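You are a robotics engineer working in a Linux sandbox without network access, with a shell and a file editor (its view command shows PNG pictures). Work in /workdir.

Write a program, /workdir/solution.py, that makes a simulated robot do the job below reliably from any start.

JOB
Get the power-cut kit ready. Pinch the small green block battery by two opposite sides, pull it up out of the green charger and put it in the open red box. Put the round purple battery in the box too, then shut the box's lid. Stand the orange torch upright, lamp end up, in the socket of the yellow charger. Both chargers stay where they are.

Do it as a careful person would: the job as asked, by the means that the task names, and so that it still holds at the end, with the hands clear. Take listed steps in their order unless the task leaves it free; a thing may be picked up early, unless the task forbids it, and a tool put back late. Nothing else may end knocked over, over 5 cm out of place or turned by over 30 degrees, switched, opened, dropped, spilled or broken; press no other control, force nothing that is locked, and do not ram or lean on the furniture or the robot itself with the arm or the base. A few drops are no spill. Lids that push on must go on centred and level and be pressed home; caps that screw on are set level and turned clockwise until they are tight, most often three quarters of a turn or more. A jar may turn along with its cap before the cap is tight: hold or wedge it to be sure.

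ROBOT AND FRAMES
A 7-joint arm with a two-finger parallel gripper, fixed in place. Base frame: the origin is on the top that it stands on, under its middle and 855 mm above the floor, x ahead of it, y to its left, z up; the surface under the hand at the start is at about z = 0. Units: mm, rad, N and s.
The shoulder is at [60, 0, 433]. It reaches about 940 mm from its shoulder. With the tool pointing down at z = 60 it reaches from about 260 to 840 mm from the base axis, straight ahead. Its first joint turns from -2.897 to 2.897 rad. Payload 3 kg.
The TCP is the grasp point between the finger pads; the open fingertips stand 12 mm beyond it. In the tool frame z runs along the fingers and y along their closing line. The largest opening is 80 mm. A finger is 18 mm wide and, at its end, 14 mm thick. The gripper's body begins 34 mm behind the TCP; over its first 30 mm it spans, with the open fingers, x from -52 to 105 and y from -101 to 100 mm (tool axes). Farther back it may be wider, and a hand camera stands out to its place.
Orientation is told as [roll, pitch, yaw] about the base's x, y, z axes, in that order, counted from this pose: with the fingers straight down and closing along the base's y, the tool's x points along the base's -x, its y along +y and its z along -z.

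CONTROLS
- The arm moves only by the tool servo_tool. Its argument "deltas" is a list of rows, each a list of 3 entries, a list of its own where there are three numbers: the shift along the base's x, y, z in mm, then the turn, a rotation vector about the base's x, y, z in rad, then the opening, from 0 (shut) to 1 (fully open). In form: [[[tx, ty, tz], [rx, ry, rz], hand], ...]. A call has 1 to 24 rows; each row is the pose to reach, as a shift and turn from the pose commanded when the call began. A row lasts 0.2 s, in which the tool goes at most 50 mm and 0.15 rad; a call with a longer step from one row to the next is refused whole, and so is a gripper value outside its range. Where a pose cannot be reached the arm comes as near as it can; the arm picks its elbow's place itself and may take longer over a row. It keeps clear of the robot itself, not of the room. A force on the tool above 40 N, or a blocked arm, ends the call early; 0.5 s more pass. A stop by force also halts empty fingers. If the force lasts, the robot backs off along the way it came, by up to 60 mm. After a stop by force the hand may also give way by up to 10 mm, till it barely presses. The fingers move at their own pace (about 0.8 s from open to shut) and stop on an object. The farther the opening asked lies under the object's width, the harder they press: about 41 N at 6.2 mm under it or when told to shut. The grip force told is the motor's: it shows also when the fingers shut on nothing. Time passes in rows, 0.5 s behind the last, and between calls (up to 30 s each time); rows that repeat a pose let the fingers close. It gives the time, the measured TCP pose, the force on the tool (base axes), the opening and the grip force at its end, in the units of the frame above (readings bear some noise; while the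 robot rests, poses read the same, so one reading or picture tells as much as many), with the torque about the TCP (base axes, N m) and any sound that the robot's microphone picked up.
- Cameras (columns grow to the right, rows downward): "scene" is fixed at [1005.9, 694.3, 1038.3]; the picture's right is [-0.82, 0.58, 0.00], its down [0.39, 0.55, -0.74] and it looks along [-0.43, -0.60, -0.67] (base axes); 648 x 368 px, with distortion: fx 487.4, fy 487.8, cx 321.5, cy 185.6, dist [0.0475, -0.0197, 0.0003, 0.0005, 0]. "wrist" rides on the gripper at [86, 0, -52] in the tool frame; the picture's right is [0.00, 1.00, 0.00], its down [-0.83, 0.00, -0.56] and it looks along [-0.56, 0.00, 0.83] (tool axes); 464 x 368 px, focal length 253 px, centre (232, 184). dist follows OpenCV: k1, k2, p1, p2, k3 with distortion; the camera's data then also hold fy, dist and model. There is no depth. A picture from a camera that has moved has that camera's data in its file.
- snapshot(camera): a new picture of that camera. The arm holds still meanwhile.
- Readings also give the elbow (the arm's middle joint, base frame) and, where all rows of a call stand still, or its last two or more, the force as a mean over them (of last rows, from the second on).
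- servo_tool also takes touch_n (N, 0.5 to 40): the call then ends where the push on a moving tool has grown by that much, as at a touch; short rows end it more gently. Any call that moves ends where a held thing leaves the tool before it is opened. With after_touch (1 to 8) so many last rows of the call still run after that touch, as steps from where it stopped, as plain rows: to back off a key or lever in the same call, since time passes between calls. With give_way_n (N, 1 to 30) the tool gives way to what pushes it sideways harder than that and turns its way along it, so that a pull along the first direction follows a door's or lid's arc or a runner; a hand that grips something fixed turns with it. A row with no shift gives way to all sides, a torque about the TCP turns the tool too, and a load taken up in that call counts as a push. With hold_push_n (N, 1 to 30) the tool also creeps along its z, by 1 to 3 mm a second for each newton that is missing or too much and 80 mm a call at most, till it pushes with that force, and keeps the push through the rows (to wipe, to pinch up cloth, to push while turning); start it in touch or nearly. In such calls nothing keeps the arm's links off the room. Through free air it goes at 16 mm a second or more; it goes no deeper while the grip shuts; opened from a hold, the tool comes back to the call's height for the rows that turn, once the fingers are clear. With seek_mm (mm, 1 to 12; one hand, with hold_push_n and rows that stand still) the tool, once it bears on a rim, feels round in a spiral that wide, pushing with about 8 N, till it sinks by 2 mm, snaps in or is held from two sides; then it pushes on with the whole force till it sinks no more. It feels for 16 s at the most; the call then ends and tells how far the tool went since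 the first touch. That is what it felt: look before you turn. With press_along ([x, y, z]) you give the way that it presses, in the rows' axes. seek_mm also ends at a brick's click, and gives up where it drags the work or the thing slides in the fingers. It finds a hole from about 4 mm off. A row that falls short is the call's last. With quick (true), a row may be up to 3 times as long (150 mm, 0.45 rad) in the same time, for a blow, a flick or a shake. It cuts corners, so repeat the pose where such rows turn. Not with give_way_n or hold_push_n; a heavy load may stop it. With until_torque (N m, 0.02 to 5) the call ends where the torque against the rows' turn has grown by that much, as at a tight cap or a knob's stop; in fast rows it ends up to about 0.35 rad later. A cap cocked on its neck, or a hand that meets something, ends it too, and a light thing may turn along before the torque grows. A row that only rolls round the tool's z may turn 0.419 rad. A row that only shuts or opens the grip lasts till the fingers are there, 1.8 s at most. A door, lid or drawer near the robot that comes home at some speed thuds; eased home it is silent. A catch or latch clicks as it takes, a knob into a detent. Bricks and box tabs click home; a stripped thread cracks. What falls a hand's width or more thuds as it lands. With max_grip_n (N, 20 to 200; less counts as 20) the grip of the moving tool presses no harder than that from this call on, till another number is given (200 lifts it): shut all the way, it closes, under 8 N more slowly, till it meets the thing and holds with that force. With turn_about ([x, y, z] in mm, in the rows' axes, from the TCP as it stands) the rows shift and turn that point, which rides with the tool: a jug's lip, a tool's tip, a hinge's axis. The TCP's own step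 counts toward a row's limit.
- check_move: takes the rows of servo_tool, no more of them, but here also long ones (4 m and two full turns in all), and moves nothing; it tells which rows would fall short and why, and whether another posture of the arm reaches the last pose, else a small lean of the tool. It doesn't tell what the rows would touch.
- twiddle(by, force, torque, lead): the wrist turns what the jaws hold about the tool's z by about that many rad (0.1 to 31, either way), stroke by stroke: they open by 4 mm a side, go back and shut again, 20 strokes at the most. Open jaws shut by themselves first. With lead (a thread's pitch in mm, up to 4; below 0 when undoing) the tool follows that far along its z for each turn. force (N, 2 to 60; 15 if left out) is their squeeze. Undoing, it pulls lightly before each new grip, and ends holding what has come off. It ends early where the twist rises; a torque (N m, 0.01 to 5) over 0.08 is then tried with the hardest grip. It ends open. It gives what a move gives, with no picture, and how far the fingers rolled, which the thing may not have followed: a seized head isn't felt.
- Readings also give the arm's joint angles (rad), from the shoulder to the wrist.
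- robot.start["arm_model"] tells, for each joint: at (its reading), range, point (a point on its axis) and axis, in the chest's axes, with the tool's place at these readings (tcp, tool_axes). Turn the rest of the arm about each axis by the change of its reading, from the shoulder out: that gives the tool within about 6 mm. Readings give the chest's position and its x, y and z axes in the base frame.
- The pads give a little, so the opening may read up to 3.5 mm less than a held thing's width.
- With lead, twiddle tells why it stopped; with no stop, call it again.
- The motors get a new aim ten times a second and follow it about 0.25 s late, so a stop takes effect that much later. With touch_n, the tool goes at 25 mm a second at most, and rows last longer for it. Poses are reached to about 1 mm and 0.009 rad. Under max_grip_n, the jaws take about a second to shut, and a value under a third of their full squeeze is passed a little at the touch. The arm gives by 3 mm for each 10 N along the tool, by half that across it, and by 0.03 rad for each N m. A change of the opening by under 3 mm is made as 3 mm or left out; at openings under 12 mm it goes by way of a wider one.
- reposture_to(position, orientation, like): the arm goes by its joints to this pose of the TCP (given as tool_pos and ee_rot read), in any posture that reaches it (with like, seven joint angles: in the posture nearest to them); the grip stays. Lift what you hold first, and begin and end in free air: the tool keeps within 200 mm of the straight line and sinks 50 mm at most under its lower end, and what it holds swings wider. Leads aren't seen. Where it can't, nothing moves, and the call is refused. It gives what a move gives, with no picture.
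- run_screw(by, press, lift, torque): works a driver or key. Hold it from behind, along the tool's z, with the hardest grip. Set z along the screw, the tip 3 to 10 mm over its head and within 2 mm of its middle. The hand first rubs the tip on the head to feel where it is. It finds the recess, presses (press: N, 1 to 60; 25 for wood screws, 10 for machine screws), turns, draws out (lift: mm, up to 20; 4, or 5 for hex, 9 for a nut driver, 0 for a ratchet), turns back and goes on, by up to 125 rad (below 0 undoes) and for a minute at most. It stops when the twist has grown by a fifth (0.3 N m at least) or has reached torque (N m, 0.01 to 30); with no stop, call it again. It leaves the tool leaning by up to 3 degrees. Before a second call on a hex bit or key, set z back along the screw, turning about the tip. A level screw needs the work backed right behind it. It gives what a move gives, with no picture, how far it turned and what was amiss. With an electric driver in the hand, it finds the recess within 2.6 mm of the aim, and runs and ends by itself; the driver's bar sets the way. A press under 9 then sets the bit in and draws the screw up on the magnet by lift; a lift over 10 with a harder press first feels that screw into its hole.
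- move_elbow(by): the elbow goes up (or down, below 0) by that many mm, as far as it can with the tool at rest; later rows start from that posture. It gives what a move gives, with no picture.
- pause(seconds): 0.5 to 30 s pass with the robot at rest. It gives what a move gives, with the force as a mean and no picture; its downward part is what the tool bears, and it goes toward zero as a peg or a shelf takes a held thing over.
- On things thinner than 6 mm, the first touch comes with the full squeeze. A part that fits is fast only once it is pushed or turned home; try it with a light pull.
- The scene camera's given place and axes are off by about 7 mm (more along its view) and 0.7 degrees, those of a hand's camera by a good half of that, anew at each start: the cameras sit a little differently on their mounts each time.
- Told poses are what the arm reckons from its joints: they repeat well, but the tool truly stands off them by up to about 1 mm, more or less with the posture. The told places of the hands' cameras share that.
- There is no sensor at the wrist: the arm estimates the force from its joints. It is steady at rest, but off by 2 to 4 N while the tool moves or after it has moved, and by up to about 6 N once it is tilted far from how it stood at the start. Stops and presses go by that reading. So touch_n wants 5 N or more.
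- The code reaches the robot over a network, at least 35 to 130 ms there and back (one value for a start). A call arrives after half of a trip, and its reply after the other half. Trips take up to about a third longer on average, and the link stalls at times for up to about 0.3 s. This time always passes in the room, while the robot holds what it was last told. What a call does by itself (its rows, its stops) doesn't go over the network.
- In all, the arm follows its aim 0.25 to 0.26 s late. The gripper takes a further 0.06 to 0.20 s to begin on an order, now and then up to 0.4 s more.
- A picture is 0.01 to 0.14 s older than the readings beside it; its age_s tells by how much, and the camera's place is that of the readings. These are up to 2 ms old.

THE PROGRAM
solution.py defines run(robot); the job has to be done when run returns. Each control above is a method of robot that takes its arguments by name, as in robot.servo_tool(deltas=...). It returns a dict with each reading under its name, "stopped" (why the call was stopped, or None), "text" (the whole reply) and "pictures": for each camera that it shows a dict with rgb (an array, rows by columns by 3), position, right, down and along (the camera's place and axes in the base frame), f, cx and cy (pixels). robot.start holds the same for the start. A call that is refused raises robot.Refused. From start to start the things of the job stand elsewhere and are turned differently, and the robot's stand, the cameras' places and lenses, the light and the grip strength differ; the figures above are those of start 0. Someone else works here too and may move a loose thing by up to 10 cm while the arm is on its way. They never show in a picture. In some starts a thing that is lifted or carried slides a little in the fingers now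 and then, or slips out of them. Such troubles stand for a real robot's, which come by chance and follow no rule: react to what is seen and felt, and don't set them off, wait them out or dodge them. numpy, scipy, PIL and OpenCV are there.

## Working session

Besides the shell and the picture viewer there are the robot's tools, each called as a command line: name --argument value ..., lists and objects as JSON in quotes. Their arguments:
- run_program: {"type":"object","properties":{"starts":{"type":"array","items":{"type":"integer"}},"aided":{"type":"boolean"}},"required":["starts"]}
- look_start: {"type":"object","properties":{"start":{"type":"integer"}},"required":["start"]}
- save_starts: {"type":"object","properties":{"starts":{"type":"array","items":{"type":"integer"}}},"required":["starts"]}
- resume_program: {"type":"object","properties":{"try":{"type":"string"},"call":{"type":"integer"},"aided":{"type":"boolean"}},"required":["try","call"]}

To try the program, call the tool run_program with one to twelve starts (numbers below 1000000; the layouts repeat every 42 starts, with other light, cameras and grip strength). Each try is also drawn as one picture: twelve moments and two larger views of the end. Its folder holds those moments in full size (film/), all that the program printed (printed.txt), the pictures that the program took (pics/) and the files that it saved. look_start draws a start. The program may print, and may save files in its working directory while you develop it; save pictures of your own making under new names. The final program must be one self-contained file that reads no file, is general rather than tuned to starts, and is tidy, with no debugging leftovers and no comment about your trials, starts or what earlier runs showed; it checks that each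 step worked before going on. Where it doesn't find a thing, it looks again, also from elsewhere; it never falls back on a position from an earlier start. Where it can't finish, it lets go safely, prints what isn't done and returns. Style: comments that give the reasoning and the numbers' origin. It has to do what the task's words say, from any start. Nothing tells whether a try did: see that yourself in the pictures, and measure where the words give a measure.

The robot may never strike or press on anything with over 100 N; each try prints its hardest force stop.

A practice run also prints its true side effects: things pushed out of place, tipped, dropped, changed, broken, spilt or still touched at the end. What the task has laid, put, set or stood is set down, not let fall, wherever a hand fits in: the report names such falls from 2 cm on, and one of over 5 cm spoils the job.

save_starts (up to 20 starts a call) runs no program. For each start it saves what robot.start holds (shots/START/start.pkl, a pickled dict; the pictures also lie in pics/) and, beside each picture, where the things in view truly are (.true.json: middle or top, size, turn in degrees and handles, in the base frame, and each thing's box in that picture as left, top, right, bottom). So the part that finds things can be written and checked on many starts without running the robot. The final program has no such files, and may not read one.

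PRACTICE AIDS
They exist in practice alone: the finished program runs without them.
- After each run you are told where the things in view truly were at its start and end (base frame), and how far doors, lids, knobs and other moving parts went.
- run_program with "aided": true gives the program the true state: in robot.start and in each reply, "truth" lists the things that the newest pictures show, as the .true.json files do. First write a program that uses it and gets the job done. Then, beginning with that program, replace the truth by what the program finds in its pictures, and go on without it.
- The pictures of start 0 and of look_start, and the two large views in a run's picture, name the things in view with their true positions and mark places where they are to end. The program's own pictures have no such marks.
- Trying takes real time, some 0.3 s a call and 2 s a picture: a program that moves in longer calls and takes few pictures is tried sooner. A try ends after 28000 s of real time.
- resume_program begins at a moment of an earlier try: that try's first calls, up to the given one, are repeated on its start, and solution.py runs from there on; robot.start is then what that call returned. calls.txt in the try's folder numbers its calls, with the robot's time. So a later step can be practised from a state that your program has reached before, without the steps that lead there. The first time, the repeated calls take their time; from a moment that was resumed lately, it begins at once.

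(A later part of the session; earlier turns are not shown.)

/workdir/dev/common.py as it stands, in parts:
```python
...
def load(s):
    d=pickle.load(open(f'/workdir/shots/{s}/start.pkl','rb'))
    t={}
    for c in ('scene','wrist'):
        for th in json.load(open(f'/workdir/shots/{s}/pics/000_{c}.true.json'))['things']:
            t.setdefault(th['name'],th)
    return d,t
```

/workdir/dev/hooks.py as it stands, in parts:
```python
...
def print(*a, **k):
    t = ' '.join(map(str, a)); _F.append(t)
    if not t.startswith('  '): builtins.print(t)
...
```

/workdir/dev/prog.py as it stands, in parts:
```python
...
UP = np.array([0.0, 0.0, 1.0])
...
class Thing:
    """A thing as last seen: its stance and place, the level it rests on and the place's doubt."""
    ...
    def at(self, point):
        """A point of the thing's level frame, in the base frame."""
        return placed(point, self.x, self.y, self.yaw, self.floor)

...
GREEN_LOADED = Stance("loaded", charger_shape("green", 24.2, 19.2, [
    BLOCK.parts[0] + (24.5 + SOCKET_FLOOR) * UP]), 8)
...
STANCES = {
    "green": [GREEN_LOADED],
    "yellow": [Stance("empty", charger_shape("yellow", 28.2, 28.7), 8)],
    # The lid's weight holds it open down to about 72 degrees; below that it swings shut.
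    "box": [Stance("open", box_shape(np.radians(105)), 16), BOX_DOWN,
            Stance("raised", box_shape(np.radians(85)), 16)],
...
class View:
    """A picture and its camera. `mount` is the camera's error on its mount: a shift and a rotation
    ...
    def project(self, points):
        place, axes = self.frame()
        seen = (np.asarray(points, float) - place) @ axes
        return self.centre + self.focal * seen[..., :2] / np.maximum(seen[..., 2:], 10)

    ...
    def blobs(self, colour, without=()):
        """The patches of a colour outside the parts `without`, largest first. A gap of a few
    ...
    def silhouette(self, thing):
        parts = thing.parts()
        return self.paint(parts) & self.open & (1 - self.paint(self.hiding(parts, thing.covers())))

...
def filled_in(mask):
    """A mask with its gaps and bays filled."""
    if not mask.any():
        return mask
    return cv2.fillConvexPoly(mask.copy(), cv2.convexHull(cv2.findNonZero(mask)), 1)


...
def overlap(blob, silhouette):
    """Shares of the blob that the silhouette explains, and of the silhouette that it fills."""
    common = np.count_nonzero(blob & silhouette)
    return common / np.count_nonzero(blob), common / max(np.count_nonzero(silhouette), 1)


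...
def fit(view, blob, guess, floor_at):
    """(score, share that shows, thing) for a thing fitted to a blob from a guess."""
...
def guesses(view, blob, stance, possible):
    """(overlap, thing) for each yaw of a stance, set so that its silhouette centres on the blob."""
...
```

```bash
cd /workdir/dev; cat > pic.py <<'EOF'
"""load a saved picture of a run as robot picture dict"""
import json, glob, numpy as np, cv2
def pic(run, n, cam):
    b=f'/workdir/runs/{run}/pics/{n:03d}_{cam}'
    import os
    j=json.load(open(b+'.json' if os.path.exists(b+'.json') else f'/workdir/runs/{run}/pics/000_{cam}.json'))
    j['rgb']=cv2.imread(b+'.png')[...,::-1].copy(); return j
EOF
python - <<'EOF'
from prog import *
from pic import pic
tiles=[]
for n,cam in ((0,'scene'),(3,'wrist'),(6,'wrist'),(9,'wrist')):
    p=pic('030_start1039',n,cam); v=View(p,np.zeros(6),10 if cam=='wrist' else 28)
    for name,st,x in (('yellow',STANCES['yellow'][0],840),('green',GREEN_LOADED,600)):
        t=Thing(st,x,-220,0); sil=v.silhouette(t)
        c=v.project(t.at(20*UP)).astype(int)
        im=cv2.copyMakeBorder(p['rgb'][...,::-1],40,40,40,40,0); m=cv2.copyMakeBorder(v.masks[name]*255,40,40,40,40,0); s=cv2.copyMakeBorder(sil*255,40,40,40,40,0)
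        cut=lambda a:cv2.resize(a[max(c[1],0):max(c[1],0)+80,max(c[0],0):max(c[0],0)+80],(200,200),interpolation=0)
        tiles.append(np.vstack([(255*(cut(im)/255.)**.6).astype(np.uint8),np.dstack([cut(s)//2,cut(m),cut(m)])]))
        bl=[b for b in v.blobs(name) if (b&sil).sum()>5]
        for b in bl[:1]:
            sc,sh,th=fit(v,b,t,lambda p:0.)
            print(n,cam,name,'area',b.sum(),'sil',sil.sum(),'fit',round(sc,2),round(sh,2),th.place.round(),round(th.yaw,2),'ov',np.round(overlap(b,v.silhouette(th)),2),np.round(overlap(filled_in(b),v.silhouette(th)),2),'guesses',[round(g[0],2) for g in guesses(v,b,st,lambda t:True)][:8])
        if name=='yellow' and sil.sum():
            hsv=cv2.cvtColor(cv2.GaussianBlur(p['rgb'].astype(np.float32)/255,(0,0),.7),cv2.COLOR_RGB2HSV)[sil>0]
            print('   hsv pct',np.percentile(hsv,[10,30,50,70,90],axis=0).round(2).T.tolist())
cv2.imwrite('/tmp/a.png',np.hstack(tiles))
EOF
```

```text
0 scene yellow area 231 sil 1481 fit 0.0 0.0 [ 844. -232.    0.] -0.07 ov [0.97 0.16] [0.95 0.27] guesses []
   hsv pct [[15.14, 23.62, 29.88, 32.26, 38.66], [0.2, 0.6, 0.82, 0.91, 0.98], [0.04, 0.08, 0.22, 0.43, 0.51]]
0 scene green area 250 sil 1033 fit 0.0 0.0 [ 606. -219.    0.] 0.16 ov [0.98 0.23] [0.96 0.42] guesses []
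3 wrist yellow area 788 sil 1539 fit 0.0 0.83 [ 828. -207.    0.] -0.01 ov [1.  0.5] [1.   0.83] guesses [np.float64(0.48), np.float64(0.37), np.float64(0.21), np.float64(0.35), np.float64(0.45), np.float64(0.41), np.float64(0.27), np.float64(0.41)]
   hsv pct [[22.62, 28.42, 30.85, 35.42, 43.13], [0.38, 0.73, 0.82, 0.9, 0.98], [0.08, 0.32, 0.46, 0.6, 0.89]]
3 wrist green area 346 sil 2369 fit 0.0 0.0 [ 602. -204.    0.] 0.24 ov [0.85 0.13] [0.88 0.21] guesses []
6 wrist yellow area 1141 sil 1742 fit 0.0 0.61 [ 825. -219.    0.] -0.03 ov [0.98 0.57] [0.97 0.87] guesses [np.float64(0.47), np.float64(0.4), np.float64(0.31), np.float64(0.41), np.float64(0.48), np.float64(0.46), np.float64(0.38), np.float64(0.44)]
   hsv pct [[22.24, 29.88, 33.37, 35.63, 42.98], [0.64, 0.81, 0.87, 0.93, 0.98], [0.14, 0.39, 0.5, 0.59, 0.87]]
6 wrist green area 645 sil 3180 fit 0.0 0.0 [ 589. -208.    0.] 0.24 ov [0.98 0.2 ] [0.97 0.36] guesses []
9 wrist yellow area 676 sil 1501 fit 0.0 0.83 [ 836. -211.    0.] 0.1 ov [1.   0.45] [0.99 0.83] guesses [np.float64(0.42), np.float64(0.35), np.float64(0.18), np.float64(0.28), np.float64(0.38), np.float64(0.37), np.float64(0.21), np.float64(0.34)]
   hsv pct [[19.59, 28.03, 32.08, 35.27, 41.79], [0.64, 0.78, 0.84, 0.91, 0.98], [0.13, 0.36, 0.5, 0.58, 0.85]]
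9 wrist green area 40 sil 1543 fit 0.0 0.0 [ 608. -235.    0.] -0.41 ov [0.95 0.03] [0.95 0.03] guesses []
```

View /tmp/a.png

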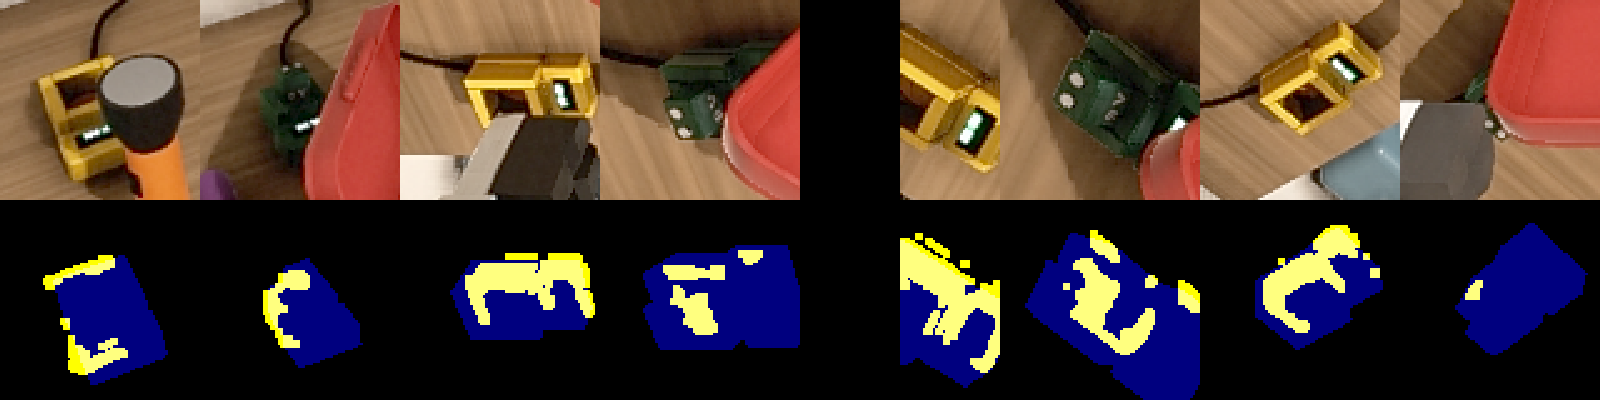

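```bash
cd /workdir; md5sum solution.py solution_v9_final.py; wc -l src/*.py; cat build.sh; ls dev; cat src/p2_vision.py
```

```text
873a365d5e32ca70f42b7a702209a636  solution.py
873a365d5e32ca70f42b7a702209a636  solution_v9_final.py
   46 src/p0_head.py
  217 src/p1_shapes.py
  315 src/p2_vision.py
  484 src/p3_arm.py
  212 src/p4_world.py
  595 src/p5_job.py
 1869 total
#!/bin/sh
# dev only: concatenates the parts; "./build.sh dev" appends the practice hooks
cd /workdir
cat src/p0_head.py src/p1_shapes.py src/p2_vision.py src/p3_arm.py src/p4_world.py src/p5_job.py > dev/prog.py
if [ "$1" = dev ]; then cat dev/prog.py dev/hooks.py $2 > solution.py; elif [ "$1" = final ]; then cp dev/prog.py solution.py; fi
b1.txt
b2.txt
block1.txt
carry.py
carry.sh
cell1.txt
cell2.txt
cell3.txt
col.py
common.py
ed.py
ev.py
f1.txt
f2.txt
f28.py
f3.sh
f3all.txt
f4.py
fake.py
fake2.py
fake3.py
fake_neck.py
fall.out
fall.sh
fall.txt
fitns.py
g1.txt
g2.txt
hooks.py
inbox.py
kin.py
layouts.txt
lib0.py
lib1.py
lying1.txt
m_scene0.png
m_scene12.png
m_scene24.png
m_scene36.png
m_wrist0.png
m_wrist12.png
m_wrist24.png
m_wrist36.png
mounts.pkl
o6.txt
pic.py
plan.py
probe.py
prog.py
r1.txt
r2.txt
rp.sh
sheet.py
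sm.py
t1.py
t_bench.py
t_blk.py
t_cal.py
t_contact.py
t_dims.py
t_dims2.py
t_dims3.py
t_find.py
t_load.py
t_map.py
t_mask.py
t_pole.py
t_ref.py
t_replay.py
t_right.py
t_right2.py
t_room.py
topple.py
torch1.txt
v.png
v2.png
vb.py
vs.py

# ---------------------------------------------------------------------------------- pictures

def colour_masks(rgb):
    """Masks by hue (degrees), saturation and value. The wood has hue 24..30 and saturation under
    0.8. Orange and yellow both redden in shade, so the line between them goes with the value."""
    hsv = cv2.cvtColor(cv2.GaussianBlur(rgb.astype(np.float32) / 255, (0, 0), 0.7),
                       cv2.COLOR_RGB2HSV)
    hue, sat, val = (hsv[..., 0] + 120) % 360 - 120, hsv[..., 1], hsv[..., 2]
    below_yellow = hue < 14 + 17 * val
    masks = {
        "red": (hue > -9) & (hue < 9.5) & (sat > 0.42) & (val > 0.03),
        "orange": (hue > 8) & below_yellow & (sat > 0.79) & (val > 0.2)
                  & ((hue < 22) | (val > 0.6)),
        "yellow": ~below_yellow & (hue < 58) & (val > 0.22)
                  & ((sat > 0.9) | ((hue > 35) & (sat > 0.6))),
        "purple": (hue > -85) & (hue < -9) & (sat > 0.28) & (val > 0.04),
        "green": (hue > 70) & (hue < 150) & (sat > 0.25) & (val > 0.035),
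        "silver": (sat < 0.36) & (val > 0.12),
        "black": (sat < 0.36) | (val < 0.12),
        "wood": (hue > 19) & (hue < 36) & (sat > 0.45) & (sat < 0.79) & (val > 0.12),
    }
    # The torch's shaded foot reads as red: a warm patch that is mostly orange is all orange.
    warm = masks["red"] | masks["orange"]
    count, labels = cv2.connectedComponents(warm.astype(np.uint8))
    orange = np.bincount(labels[masks["orange"]], minlength=count) > np.bincount(labels.ravel()) / 2
    masks["orange"] |= orange[labels]
    masks["red"] &= ~orange[labels]
    speck = np.ones((3, 3), np.uint8)
    return {name: cv2.morphologyEx(mask.astype(np.uint8), cv2.MORPH_OPEN, speck)
            for name, mask in masks.items()}


class View:
    """A picture and its camera. `mount` is the camera's error on its mount: a shift and a rotation
    vector in the camera's own axes, shared by all pictures of that camera."""

    def __init__(self, picture, mount, doubt):
        self.mount, self.doubt = mount, doubt
        self.focal = np.array([picture["f"], picture.get("fy", picture["f"])])
        self.centre = np.array([picture["cx"], picture["cy"]]) - 0.5  # to pixel indices
        self.rgb = np.ascontiguousarray(picture["rgb"])
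        if "dist" in picture:
            lens = np.array([[self.focal[0], 0, self.centre[0]],
                             [0, self.focal[1], self.centre[1]], [0, 0, 1]])
            self.rgb = cv2.undistort(self.rgb, lens, np.asarray(picture["dist"], float))
        self.size = np.array(self.rgb.shape[1::-1])
        self.told_place = np.asarray(picture["position"], float)
        self.told_axes = np.array([picture["right"], picture["down"], picture["along"]], float).T
        self.masks = colour_masks(self.rgb)
        self.open = np.ones(self.rgb.shape[:2], np.uint8)  # where nothing of the robot is in front

    def hide(self, parts):
        """Leaves out of account what these convex parts cover."""
        self.open &= 1 - self.paint(parts)
        self.masks = {colour: mask & self.open for colour, mask in self.masks.items()}

    def frame(self):
        return (self.told_place + self.told_axes @ self.mount[:3],
                self.told_axes @ cv2.Rodrigues(self.mount[3:])[0])

    def project(self, points):
        place, axes = self.frame()
        seen = (np.asarray(points, float) - place) @ axes
        return self.centre + self.focal * seen[..., :2] / np.maximum(seen[..., 2:], 10)

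    def on_level(self, pixel, z):
        """Where a pixel's ray meets the level z, or None if it does not point down."""
        place, axes = self.frame()
        ray = axes @ np.append((np.asarray(pixel) - self.centre) / self.focal, 1)
        return place + ray * (z - place[2]) / ray[2] if ray[2] < -0.1 else None

    def shows(self, pixels, border=3):
        return ((pixels >= border) & (pixels < self.size - 1 - border)).all(-1)

    def blobs(self, colour, without=()):
        """The patches of a colour outside the parts `without`, largest first. A gap of a few
        pixels, as a highlight makes, does not split a patch."""
        gap = np.ones((5, 5), np.uint8)
        mask = self.masks[colour] & (1 - cv2.dilate(self.paint(without), gap))
        count, labels = cv2.connectedComponents(cv2.dilate(mask, gap))
        areas = np.bincount(labels[mask > 0], minlength=count)
        return [((labels == k) & (mask > 0)).astype(np.uint8)
                for k in np.argsort(-areas)[:25] if areas[k] >= 20]

    def outline(self, blob, most=160):
        """Points of a blob's outer edge, each moved along its normal to where the colour is half
        way from inside to outside, which is good to a fraction of a pixel."""
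        blob = cv2.morphologyEx(blob, cv2.MORPH_CLOSE, np.ones((3, 3), np.uint8))
        edge = np.vstack(cv2.findContours(blob, cv2.RETR_EXTERNAL, cv2.CHAIN_APPROX_NONE)[0])[:, 0]
        clear = cv2.erode(self.open, np.ones((7, 7), np.uint8))[edge[:, 1], edge[:, 0]] > 0
        edge = edge[self.shows(edge) & clear]
        edge = edge[::len(edge) // most + 1]
        soft = cv2.GaussianBlur(blob.astype(np.float32), (0, 0), 1.5)
        x, y = edge.T
        out = np.stack([soft[y, x - 1] - soft[y, x + 1], soft[y - 1, x] - soft[y + 1, x]], 1)
        out /= np.linalg.norm(out, axis=1, keepdims=True) + 1e-9
        across = edge[:, None] + out[:, None] * np.linspace(-2, 3, 11)[:, None]
        colours = np.stack([map_coordinates(self.rgb[..., k], [across[..., 1], across[..., 0]],
                                            float, order=1, mode="nearest") for k in range(3)], -1)
        step = colours[:, :1] - colours[:, -1:]
        inside = ((colours - colours[:, -1:]) * step).sum(-1) / ((step ** 2).sum(-1) + 1)
        return edge + out * (-2.25 + 0.5 * np.clip(inside, 0, 1).sum(1))[:, None]

    def hull(self, points):
        """The outline of a convex part, cut off at 10 mm before the camera."""
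        place, axes = self.frame()
        depth = (points - place) @ axes[:, 2] - 10
        if depth.max() <= 0:
            return np.array([(-9e3, 0), (-8e3, 0), (-8e3, 1e3)])
        if depth.min() < 0:
            front, back = depth > 0, depth <= 0
            share = (depth[front, None] / (depth[front, None] - depth[back]))[..., None]
            cuts = (1 - share) * points[front, None] + share * points[back]
            points = np.vstack([points[front], *cuts])
        pixels = self.project(points)
        return pixels[cv2.convexHull(pixels.astype(np.float32), returnPoints=False)[:, 0]]

    def distance(self, pixels, parts):
        """Signed distance in px from pixels to the silhouette of convex parts, below 0 inside."""
        nearest = np.full(len(pixels), 1e3)
        for part in parts:
            hull = self.hull(part)
            side = np.roll(hull, -1, 0) - hull
            out = side[:, ::-1] * [1, -1] / (np.linalg.norm(side, axis=1, keepdims=True) + 1e-9)
            nearest = np.minimum(nearest, (pixels @ out.T - (hull * out).sum(1)).max(1))
        return nearest

    def paint(self, parts):
        mask = np.zeros(self.rgb.shape[:2], np.uint8)
        for part in parts:
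            corners = np.clip(self.hull(part), -2e4, 2e4)
            cv2.fillConvexPoly(mask, np.round(corners * 8).astype(np.int32), 1, shift=3)
        return mask

    def hiding(self, parts, covers):
        """Those covers that lie before the coloured part."""
        place = self.frame()[0]
        return [cover for cover in covers if np.linalg.norm(cover.mean(0) - place)
                < np.linalg.norm(parts[0].mean(0) - place)]

    def misfit(self, edge, parts, covers):
        """How far outline points lie off what shows of the coloured parts, in px."""
        return np.maximum(self.distance(edge, parts),
                          -self.distance(edge, self.hiding(parts, covers)))

    def silhouette(self, thing):
        parts = thing.parts()
        return self.paint(parts) & self.open & (1 - self.paint(self.hiding(parts, thing.covers())))

    def span(self, length, thing):
        """How many pixels a length takes at a thing's place."""
        far = np.linalg.norm(thing.place + 20 * UP - self.told_place)
        return length * self.focal[0] / max(far, 60)

    def belies(self, thing):
        """Whether the picture shows that a thing is not at its place: the table shows there or,
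        seen from close by, its colour goes on beyond its outline."""
        silhouette, colour = self.silhouette(thing), thing.shape.colour
        slack = self.span(thing.doubt + self.doubt, thing) + 1
        core = cv2.distanceTransform(silhouette, cv2.DIST_L2, 3) > slack
        # A highlight on the thing, or the floor of its socket, may have the wood's colour.
        own = cv2.dilate(filled_in(self.masks[colour] & silhouette), np.ones((7, 7), np.uint8))
        wrong = np.count_nonzero(self.masks["wood"][core] > own[core])
        if self.span(1.2, thing) > 1 and colour != "green":
            beyond = grown(silhouette, 2 * slack) == 0
            wrong += sum(np.count_nonzero(blob[beyond]) for blob in self.blobs(colour)
                         if blob[core].any())
        return wrong > 0.06 * np.count_nonzero(core) + 12

    def lamps(self, name, charger):
        """Pixels of a charger's two lamps, which burn out to white in a green glow, or None."""
        expected = self.project(charger.at(LAMPS[name]))
        spacing = np.linalg.norm(expected[1] - expected[0])
        if spacing < 8 or not self.shows(expected, spacing).all():
            return None
        corner = np.maximum(expected.mean(0) - 2 * spacing, 0).astype(int)
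        patch = self.rgb[corner[1]:, corner[0]:][:int(4 * spacing), :int(4 * spacing)].astype(float)
        white = np.clip(patch.min(2) - 90, 0, 90) * (patch[..., 1] >= patch[..., 0] - 5)
        count, labels = cv2.connectedComponents((white > 0).astype(np.uint8))
        if count < 2:
            return None
        mass = np.bincount(labels.ravel(), white.ravel())
        rows, columns = np.nonzero((mass > 0.4 * mass.max())[labels])
        weight, pixels = white[rows, columns], np.c_[columns, rows] + corner
        side = (pixels - np.average(pixels, 0, weight)) @ (expected[1] - expected[0]) > 0
        if side.all() or not side.any():
            return None
        seen = np.array([np.average(pixels[half], 0, weight[half]) for half in (~side, side)])
        whole = np.linalg.norm(seen[1] - seen[0] - expected[1] + expected[0]) < 0.15 * spacing
        return seen if whole else None


def settle(misfit, guess, spread, scales=(8, 5, 3, 2, 1.4, 1, 0.8, 0.8)):
    """Robust least squares about a guess with the given spread. The scale of what still counts as
    an inlier shrinks from round to round; points inside a silhouette, which shade and things in
    front produce, are given up sooner than points outside."""
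    guess, spread = np.asarray(guess, float), np.asarray(spread, float)
    change = np.zeros(len(guess))
    for scale in scales:
        values = guess + change * spread
        off = misfit(values)
        slopes = np.stack([misfit(values + step) - off for step in np.diag(spread) / 200], 1) * 200
        weights = 1 / (1 + (off / np.where(off > 0, 1.5 * scale, scale)) ** 2)
        change -= np.linalg.solve((slopes.T * weights) @ slopes + np.eye(len(guess)),
                                  (slopes.T * weights) @ off + change)
    return guess + change * spread


def filled_in(mask):
    """A mask with its gaps and bays filled."""
    if not mask.any():
        return mask
    return cv2.fillConvexPoly(mask.copy(), cv2.convexHull(cv2.findNonZero(mask)), 1)


def grown(mask, pixels):
    return (cv2.distanceTransform(1 - mask, cv2.DIST_L2, 3) <= pixels).astype(np.uint8)


def overlap(blob, silhouette):
    """Shares of the blob that the silhouette explains, and of the silhouette that it fills."""
    common = np.count_nonzero(blob & silhouette)
    return common / np.count_nonzero(blob), common / max(np.count_nonzero(silhouette), 1)


def judge(view, blob, edge, thing):
    """How well a thing fits a blob, from 0 to 1, and the share of the thing that shows."""
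    parts, covers, silhouette = thing.parts(), thing.covers(), view.silhouette(thing)
    explained, filled = overlap(blob, silhouette)[0], overlap(filled_in(blob), silhouette)[1]
    if explained < 0.8 or filled < 0.5 or len(edge) < 8:
        return 0.0, 0.0
    # An outline point counts as on the edge within 1.5 px, and 0.7 mm more for the shape's error.
    slack = 1.5 + view.span(0.7, thing)
    on_edge = np.mean(np.abs(view.misfit(edge, parts, covers)) < slack)
    score = explained * filled ** 0.5 * on_edge * (on_edge > 0.45)
    # Only the silver or black end tells which way a round thing lies.
    end = (view.paint(covers) & view.open) > silhouette
    if end.any():
        score *= 0.6 + 0.4 * min(1.0, 2 * view.masks[thing.shape.trim][end].mean())
        score *= np.clip(2.2 - 3 * (view.masks["wood"] | view.masks["red"])[end].mean(), 0, 1)
    whole = np.vstack(parts + covers)
    area = cv2.contourArea(view.hull(whole).astype(np.float32)) + 1
    return score, filled * min(np.count_nonzero(view.paint([whole]) & view.open) / area, 1.0)


def fit(view, blob, guess, floor_at):
    """(score, share that shows, thing) for a thing fitted to a blob from a guess."""
    def misfit(values):
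        thing = Thing(guess.stance, *values, floor)
        return view.misfit(edge, thing.parts(), thing.covers())

    edge, floor, values = view.outline(blob), None, [guess.x, guess.y, guess.yaw]
    for _ in range(2):
        if floor != floor_at(values[:2]):
            floor = floor_at(values[:2])
            values = settle(misfit, values, [20, 20, 0.4])
    thing = Thing(guess.stance, *values[:2], values[2] if guess.stance.turns else 0.0, floor)
    score, share = judge(view, blob, edge, thing)
    # The camera's own doubt, a pixel's size at the thing, and more for what is hidden or cut off.
    thing.doubt = view.doubt + 1 / view.span(1, thing) + 30 * max(0.0, 0.75 - share)
    return score, share, thing


def guesses(view, blob, stance, possible):
    """(overlap, thing) for each yaw of a stance, set so that its silhouette centres on the blob."""
    level = np.vstack(Thing(stance, 0, 0, 0).parts())[:, 2].mean()
    spot = view.on_level(np.argwhere(blob).mean(0)[::-1], level)
    if spot is None:
        return
    for yaw in np.arange(max(stance.turns, 1)) * 2 * PI / max(stance.turns, 1):
        if stance.shape is BLOCK:
            yaw /= 2  # half a turn leaves it the same
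        thing = Thing(stance, *spot[:2], yaw)
        if not possible(thing):
            continue
        for _ in range(2):
            moments = cv2.moments(view.silhouette(thing), True)
            if not 0.5 < moments["m00"] / np.count_nonzero(blob) < 4:
                return
            middle = np.array([moments["m10"], moments["m01"]]) / moments["m00"]
            drawn = view.on_level(middle, level)
            if drawn is None:
                return
            thing = Thing(stance, *(thing.place + spot - drawn)[:2], yaw)
        yield np.prod(overlap(blob, view.silhouette(thing))), thing


def find(view, stances, known, possible, floor_at, without=()):
    """The best fit in a picture of a thing in any of its stances at a possible place, or None.

    A glimpse confirms a thing at its known place, a new place takes half of it in view, and a new
    stance most of it. A blob that its known place accounts for is not taken for anything else."""
    usual = known.stance if known else stances[0]
    best, best_score = None, 0.0
    for blob in view.blobs(usual.shape.colour, without):
        if known and overlap(blob, view.silhouette(known))[0] > 0.5:
            score, share, thing = fit(view, blob, known, floor_at)
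            if score > 0.75 and share > (0.2 if known.doubt < LOST else 0.45):
                return thing
            if (1.1 * score > best_score and share > 0.2 and known.doubt < LOST
                    and np.linalg.norm(thing.place - known.place) < thing.doubt + known.doubt):
                best, best_score = thing, 1.1 * score
            around = grown(view.silhouette(known), view.span(known.doubt, known))
            if known.doubt < 15 and overlap(blob, around)[0] > 0.95:
                continue
        tries = [guess for stance in stances for guess in guesses(view, blob, stance, possible)]
        tries.sort(key=lambda guess: -guess[0] - 0.1 * (guess[1].stance is usual))
        for guess in [guess for match, guess in tries[:6] if match > 0.25]:
            score, share, thing = fit(view, blob, guess, floor_at)
            framed = view.shows(view.project(np.vstack(thing.parts() + thing.covers()))).mean()
            score *= share > 0.45 if thing.stance is usual else 0.9 * (min(share, framed) > 0.7)
            if score > best_score and possible(thing):
                best, best_score = thing, score
    return best
```

```bash
cd /workdir; cat src/p4_world.py; sed -n 1,175p src/p5_job.py
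```

```text
# ------------------------------------------------------------------------------------- world

CHARGERS = ("green", "yellow")


class World:
    """What is known of the things, the room and the cameras, from all pictures so far."""

    def __init__(self, robot):
        self.robot, self.things, self.room = robot, {}, None
        self.watched = ["box", "yellow", "green", "torch", "cell"]
        self.mounts = {"wrist": np.zeros(6), "scene": np.zeros(6)}
        # Until they are calibrated: twice or so what the mounts' stated errors make at the table.
        self.doubts = {"wrist": 10.0, "scene": 28.0}
        self.sightings = []  # (view, charger's name, outline, lamps) in the hand's camera
        self.landmarks = []  # (name, pixel in the scene camera, place by the hand's, its doubt)
        self.former = {}     # a thing's old place, while only one picture shows it elsewhere
        self.surveyed = False

    def solids(self, **instead):
        """All obstacles. Things that are named are put elsewhere or, with None, left out."""
        things = [*{**self.things, **instead}.values(), self.room]
        things += [self.former.get(name) for name in self.things if name not in instead]
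        return STAND + [solid for thing in things if thing for solid in thing.solids()]

    def in_box(self, place):
        box = self.things.get("box")
        return bool(box) and (np.abs(local([*place[:2], 0], box.x, box.y, box.yaw)[:2])
                              < [105, 69]).all()

    def on_table(self, points, slack):
        places = local(points, self.room.x, self.room.y, self.room.yaw)[..., :2]
        return (places > TABLE_LOW - slack).all() and (places < TABLE_HIGH + slack).all()

    def floor_at(self, name, place):
        """The level that a thing at this place rests on."""
        socket = self.things.get({"torch": "yellow", "block": "green"}.get(name))
        if socket and np.linalg.norm(socket.place[:2] - place) < 20:
            return SOCKET_FLOOR
        return BOX_FLOOR if name != "box" and self.in_box(place) else 0.0

    def possible(self, name, thing):
        """Things lie within reach and on the table, and the chargers face the box's side of it."""
        if not 230 < np.hypot(thing.x - LINKS[0, 0], thing.y) < 1020:
            return False
        if thing.stance is BOX_DOWN and name in self.things:  # shut, it looks alike both ways round
            if np.cos(thing.yaw - self.things[name].yaw) < 0:
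                return False
        if name in CHARGERS and "box" in self.things:
            _, before, _ = local(self.things["box"].place, thing.x, thing.y, thing.yaw)
            if before < 0:
                return False
        return not self.surveyed or self.on_table(thing.place, 40)

    def set_slot(self, loaded):
        """Green on green, the block is seen as a part of its charger as long as it is in it."""
        green = self.things["green"]
        place = green.x, green.y, green.yaw
        self.things["green"] = Thing(GREEN_LOADED if loaded else GREEN_EMPTY, *place,
                                     doubt=green.doubt)
        self.watched = [name for name in self.watched if name not in ("green", "block")]
        self.watched.append("green" if loaded else "block")
        if loaded:
            self.things["block"] = Thing(BLOCK_UP, *place, SOCKET_FLOOR, min(green.doubt, 5))

    def take(self, camera, reply=None):
        reply = reply or self.robot.snapshot(camera=camera)
        return View(reply["pictures"][camera], self.mounts[camera], self.doubts[camera])

    def search(self, view, name, known):
        without = self.things["green"].parts() if name == "block" else ()
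        thing = find(view, STANCES[name], known, lambda thing: self.possible(name, thing),
                     lambda place: self.floor_at(name, place), without)
        return thing or (self.peek(view, name, known) if name in ("block", "cell") else None)

    def peek(self, view, name, known):
        """In the box's shade a battery may be black but for its top. Then it is enough that its
        colour shows to the hand's camera through the box's opening."""
        box, stance = self.things.get("box"), STANCES[name][0]
        if view.mount is self.mounts["scene"] or not box:
            return None
        if box.stance is BOX_DOWN or box.doubt > 12:
            return None
        mouth = box.at(slab(97, -61, 61, 20, (43, 0)))
        patch = view.masks[stance.shape.colour] & view.paint([mouth])
        spot = view.on_level(np.argwhere(patch).mean(0)[::-1], 35) if patch.sum() > 25 else None
        if spot is None:
            return None
        if known and known.doubt < LOST and np.linalg.norm((spot - known.place)[:2]) < 25:
            return known
        return Thing(stance, *spot[:2], box.yaw, BOX_FLOOR, 12)

    def take_in(self, scene, wrist, held):
        """Takes in a picture of each camera. Returns the things as the hand's camera shows them."""
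        far, near = self.update(scene, held), self.update(wrist, held)
        if not self.surveyed:
            self.calibrate_wrist(wrist, near)
        self.calibrate_scene(scene, far, near)
        if not self.surveyed:
            self.place_room()
        elif "green" in self.watched:
            self.set_slot(True)
        return near

    def sighted(self, name):
        """How many clear views the hand's camera has had of a charger."""
        return sum(sighting[1] == name for sighting in self.sightings)

    def update(self, view, held):
        """Moves the things to where a picture shows them, unless their places are known better."""
        seen = {}
        for name in self.watched:
            if name == held:
                continue
            known = self.things.get(name)
            thing = self.search(view, name, known)
            if thing is None:
                if known and self.surveyed and view.belies(known):
                    self.things[name] = known.lost()
                continue
            seen[name] = thing
            if view.mount is self.mounts["scene"] and not self.surveyed and self.sighted(name):
                continue  # the room goes by the chargers, and the scene camera may yet be far off
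            shift = np.linalg.norm(thing.place - known.place) if known else 0.0
            moved = known and (thing.stance is not known.stance
                               or shift > thing.doubt + known.doubt)
            self.former.pop(name, None)
            if moved and known.doubt < LOST and not view.belies(known):
                self.former[name] = known
            if moved and shift > 25:  # more than a camera's error would account for
                self.sightings = [old for old in self.sightings if old[1] != name]
            if not known or moved or thing.doubt < known.doubt + 1:
                self.things[name] = thing
        return seen

    def place_room(self):
        """The room goes with the chargers; the line between the two gives the better yaw."""
        green, yellow = (self.things.get(name) for name in CHARGERS)
        if green and yellow and abs(np.linalg.norm(yellow.place - green.place)
                                    - CHARGER_SPACING) < 20 + green.doubt + yellow.doubt:
            yaw = np.arctan2(yellow.y - green.y, yellow.x - green.x)
            doubt = min(0.7 * green.doubt + 0.3 * yellow.doubt, 35)
            self.room = Thing(ROOM, green.x, green.y, yaw, doubt=doubt)
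        elif green or yellow:
            best = min(filter(None, (green, yellow)), key=lambda charger: charger.doubt)
            corner = best.at([0 if best is green else -CHARGER_SPACING, 0, 0])
            self.room = Thing(ROOM, *corner[:2], best.yaw, doubt=min(best.doubt, 35) + 20)

    def calibrate_wrist(self, view, seen):
        """Fits the hand's camera's mount and the chargers' places to all clear sightings of them.
        Seen from several sides, only the true mount makes the sightings agree."""
        count = len(self.sightings)
        for name in CHARGERS:
            if name in seen and seen[name].doubt < view.doubt + 3:
                silhouette = view.silhouette(seen[name])
                blob = max(view.blobs(name), key=lambda blob: overlap(blob, silhouette)[1])
                self.sightings.append((view, name, view.outline(blob, 50),
                                       view.lamps(name, seen[name])))
        if len(self.sightings) == count:
            return
        names = sorted({name for _, name, _, _ in self.sightings})

        def chargers(values):
            return {name: Thing(self.things[name].stance, *place)
                    for name, place in zip(names, values[6:].reshape(-1, 3))}

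        def misfit(values):
            self.mounts["wrist"][:], things, off = values[:6], chargers(values), []
            for view, name, edge, lamps in self.sightings:
                off.append(0.5 * view.distance(edge, things[name].parts()))
                if lamps is not None:
                    off.append(2 * (view.project(things[name].at(LAMPS[name])) - lamps).ravel())
            return np.concatenate(off)

        places = [(thing.x, thing.y, thing.yaw) for thing in map(self.things.get, names)]
        spread = [1.5, 1.5, 2.5] + [0.008] * 3 + [20, 20, 0.3] * len(names)
        values = settle(misfit, np.append(np.zeros(6), places), spread, (12, 6, 3, 1.5, 1, 0.6))
        self.mounts["wrist"][:] = values[:6]
        # The more the camera's bearings differ, the less of the mount's error is left.
        bearings = np.array([view.told_axes[:, 0] for view, _, _, _ in self.sightings])
        self.doubts["wrist"] = float(np.clip(10 - 12 * np.linalg.norm(bearings.std(0)), 1.5, 10))
        for name, thing in chargers(values).items():
            thing.doubt = (self.doubts["wrist"] if self.sighted(name) > 1 else 10) + 0.5
            self.things[name] = thing

    def calibrate_scene(self, view, far, near):
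        """Fits the scene camera's mount to the places that the hand's camera has found. A loose
        thing counts only if both show it at once. What is found during the survey counts less."""
        pixels = {name: view.project(thing.at(20 * UP)) for name, thing in far.items()}
        for name, thing in far.items():
            known = self.things[name]
            if ((name in near or self.sighted(name)) and known.doubt < 15 and known is not thing
                    and known.stance is thing.stance and thing.doubt < view.doubt + 6):
                doubt = max(known.doubt, 3 if self.surveyed else 12)
                self.landmarks.append((name, pixels[name], known.at(20 * UP), doubt))
        if not self.landmarks:
            return
        names, marks, points, doubts = map(np.array, zip(*self.landmarks))

        def misfit(values):  # a pixel is about 3 mm at the table
            view.mount[:] = values
            return ((view.project(points) - marks) * 3 / doubts[:, None]).ravel()

        view.mount[:] = settle(misfit, np.zeros(6), [7, 7, 12] + [0.012] * 3)
        if doubts.min() < 6:
            self.doubts["scene"] = max(8.0, 22.0 - 5 * len(set(names[doubts < 6])))
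        for name, thing in far.items():
            if self.things[name] is thing:
                x, y, _ = view.on_level(pixels[name], thing.floor + 20)
                self.things[name] = Thing(thing.stance, x, y, thing.yaw, thing.floor, thing.doubt)


# --------------------------------------------------------------------------------------- job

BOX_SHIFT = 40.0   # how far the box may be drawn aside; 50 would count as out of place
RETREAT = 68 * UP  # takes the fingertips from the box's floor past its rim and the standing block


def grip_way(thing, grip, yaw, roll, pitch, along, twist):
    """The poses before a thing, at it, and with it lifted; a torch that is taken by the head as it
    lies is then swung upright about its foot and brought down. The fingers go deep, but their tips
    (12 past the TCP, 18 wide) stay 3 over what it rests in, and the palm (34 behind the TCP) stays
    5 off its top."""
    ground = SOCKET_RIM if thing.floor == SOCKET_FLOOR else thing.floor
    top, cos, sin = thing.floor + grip.top, np.cos(pitch), abs(np.sin(pitch))
    jut = (grip.reach - along * np.sign(pitch)) * sin
    tips = 12 * cos + 9 * sin + (grip.opening / 2 + 14) * abs(np.sin(roll))
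    z = max(top - grip.depth, ground + tips + 3, top - (29 - jut) / cos)
    at = pose_at([*thing.at(along * heading(yaw))[:2], z], roll, pitch, thing.yaw + yaw)
    standoff = (top - z) * cos + jut + 28
    # Clear of the box or charger, or just of the table; a standing torch has a height of its own.
    lift = (50 if thing.floor else TORCH_LIFT if thing.stance is TORCH_UP else 34) * UP
    way = [shifted(at, -standoff * tool_axes(at)[:, 2]), at, shifted(at, lift)]
    if grip is not RIGHTING:
        return way
    # The twist comes midway, where the hand is about upright and the torch sweeps little room.
    for raised, twisted in ((2, 0), (3, 1), (4, 2), (5, 3), (6, 3)):
        change = np.array([0, -TORCH_TILT * raised / 6, twist * twisted / 3])
        swing = turn(2, thing.yaw + change[2]) @ turn(1, change[1]) @ turn(2, -thing.yaw)
        way.append(np.append(thing.origin + swing @ (at[:3] - thing.origin) + lift,
                             at[3:] + change))
    return way + [shifted(way[-1], -lift)]


def lid_way(box, along, yaw, pitch):
    """Poses in which the shut fingers' tips come in behind the lid, `along` from its middle, and
    follow its arc, 118 from the hinge. Along any other line the lid would drag the light box."""
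    # Fingers that lean over the lid have to keep farther back, and higher for the palm's sake.
    lean = abs(pitch * np.sin(yaw))
    extent = 9 * abs(np.sin(yaw)) + 14 * abs(np.cos(yaw)) + 25 * lean
    spot = [along, -118 - 25 * lean, LID_TOP]
    tips = np.array([box.at(HINGE + turn(0, -angle) @ spot + [0, extent, 0])
                     for angle in np.radians([111, 100, 88, 76, 64, 52, 40, 28, 16])])
    first = pose_at(tips[0], 0, pitch, box.yaw + yaw)
    fingers = tool_axes(first)[:, 2]
    return [shifted(first, -60 * fingers)] + [shifted(first, tip - tips[0] - 12 * fingers)
                                              for tip in tips]


def drag_way(box, side, yaw):
    """Poses in which the fingers, 50 open, dip into the box 12 short of the wall that lies toward
    `side` (a unit vector in the box's frame), and draw the box along by that wall."""
    # Where their middle is as they touch it, with their edges or with the back of one.
    wall = np.abs(side) @ [101, 65, 0] - (9 if yaw in ALONG else 25 + 17)
    yaw += box.yaw + np.arctan2(side[1], side[0])
    return [pose_at(box.at(out * side + z * UP), 0, 0, yaw)
            for out, z in ((wall - 12, 75), (wall - 12, 34), (wall + BOX_SHIFT, 34))]


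class Job:
    def __init__(self, robot):
        self.robot, self.arm, self.world = robot, Arm(robot), World(robot)
        self.box_drawn, self.regrips, self.daring = np.zeros(3), 0, 0.0
        self.fallen = {}  # the heights that things have slipped from and not been set down since
        self.observe(robot.start)

    # Looking and getting about

    def observe(self, reply=None):
        """Looks with both cameras, also at the load. Returns what the hand's camera shows."""
        world, arm, load = self.world, self.arm, self.arm.load
        scene, wrist = world.take("scene", reply), world.take("wrist", reply)
        scene.hide(arm.outline(whole=True))
        wrist.hide(arm.outline(whole=False))
        if load:
            load.measure(wrist, arm.pose)
            for view in (scene, wrist):
                view.hide(load.thing(arm.pose).parts() + load.thing(arm.pose).covers())
        return world.take_in(scene, wrist, load and load.name)

    def planner(self, ways, costs, opening=None, **allowed):
        opening = self.arm.width if opening is None else opening
        return Planner(self.arm, self.world.solids(), ways, costs, opening,
                       daring=self.daring, **allowed)

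    def travel(self, *planners):
        """Goes to where the planners' best way begins. Returns the planner's and the way's index.
        Empty fingers are first set to the planner's opening."""
        arm = self.arm
        if not arm.load and abs(arm.joints[4]) > PI / 2 and arm.joints[5] < 0.1:
            self.unwind()
        plans = [(plan, k) for k, plan in enumerate(map(Planner.plan, planners)) if plan]
        if not plans:
            raise NoWay(planners)
        (_, chosen, route), k = min(plans, key=lambda entry: entry[0][0])
        if not arm.load and abs(planners[k].opening - arm.width) > 2:
            arm.set_fingers(planners[k].opening)
        for step in route:
            if len(step) == 7:
                arm.reposture(step, arm.pose)
            else:
                arm.go(step)
        return k, chosen

    def unwind(self):
        """Near the base the wrist may come to bend backward, and no straight move of the tool leads
        out of that. So the arm goes by its joints to its usual posture, a little higher up."""
        arm = self.arm
        offsets = list(itertools.product((0, 60, 120), (-60, 0, 60), (60, 120, 200)))
        poses = np.array([pose_at(arm.pose[:3] + offset, 0, 0, yaw)
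                          for yaw in ALL_ROUND[::2] for offset in offsets])
        bearings = np.arctan2(poses[:, 1], poses[:, 0] - LINKS[0, 0])
        usual = np.tile([0, 0.2, 0, 2.3, 0, 0.6, 0], (len(poses), 1))
        usual[:, 0], usual[:, 6] = bearings, bearings - poses[:, 5]
        postures, reached = reach(usual, poses, 10)
        lines = np.linspace(arm.joints, postures, 30, axis=1)
        # The robot itself bounds how far the tool may stray from the straight line on the way.
        straight = np.linspace(arm.pose[:3], poses[:, :3], 30, axis=1)
        strays = link_frames(lines)[0][..., 7, :] - straight
        kept = reached & ((np.linalg.norm(strays, axis=-1) < 120) & (strays[..., 2] > -40)).all(1)
        costs = (self.planner(poses, []).strain(lines, kept, False)
                 + np.abs(postures - arm.joints).sum(1) / 10)
        if np.isfinite(costs.min()):
            arm.reposture(postures[costs.argmin()], poses[costs.argmin()])

    def look_at(self, point, distance, yaws=ALL_ROUND[::2], name=None, slant=0.0):
        """Looks at a point from about that far, at that slant from above as far as the room
        allows. Returns what the hand's camera shows there."""
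        blocking = [solid for solid in self.world.solids(**{name: None} if name else {})
                    if solid.name != "table"]
        ways, costs = [], []
        for yaw, pitch, far, aside in itertools.product(yaws, (-0.1, 0.25, CAMERA_TILT, 0.9),
                                                        (1, 1.25), (0, -0.3, 0.3)):
            axes = tool_axes(np.array([0, 0, 0, 0, pitch, yaw]))
            sight = axes @ [-np.sin(CAMERA_TILT), aside, np.cos(CAMERA_TILT)]
            sight *= far * distance / np.linalg.norm(sight)
            ways.append([pose_at(point - sight - axes @ CAMERA, 0, pitch, yaw)])
            ray = point - np.outer(np.linspace(0.2, 1, 17), sight)
            hidden = any(gaps(solid, ray, 10).min() < 0 for solid in blocking)
            costs.append(3 * hidden + far + 3 * abs(np.cos(slant) + sight[2] / (far * distance)))
        try:
            self.travel(self.planner(ways, costs))
        except NoWay:
            return {}
        return self.observe()

    def locate(self, name, afresh=False):
        """Looks at a thing where it is thought to be, again from another side, and failing that
        all over the table."""
        world, arm = self.world, self.arm
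        sought = "green" if name == "block" and "green" in world.watched else name
        spots = [(0, 100), (220, 100), (220, 280), (0, 280), (-200, 200), (-180, 0), (100, -90)]
        for number, spot in enumerate([None, None] + spots):
            if spot:
                self.look_at(world.room.at([*spot, 0]), 330)
            thing = world.things.get(sought)
            if thing and not (spot and thing.doubt == LOST):
                distance = {"box": 330, "torch": 270}.get(name, 230) + 0.7 * thing.doubt
                yaws = arm.pose[5] + ALL_ROUND[4:21:2] if number or afresh else ALL_ROUND[::2]
                # From straight above, what stands on end shows nothing but its end.
                slant = 0.6 * (number % 2 if thing.stance.turns else 1)
                middle = np.vstack(thing.parts() + thing.covers()).mean(0)
                if sought in self.look_at(middle, distance, yaws, sought, slant):
                    return world.things[name]
                if number:
                    world.things[sought] = thing.lost()
        if sought == "block":  # nowhere else, so it has stayed in its charger or dropped back in
            world.set_slot(True)
            return self.locate(name)
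        raise Setback(f"the {name} is nowhere to be seen", attempts=7)

    def survey(self):
        """Finds the room, and calibrates both cameras on the chargers."""
        world, arm = self.world, self.arm
        # Without a charger the room is unknown, but the air above the box is free.
```

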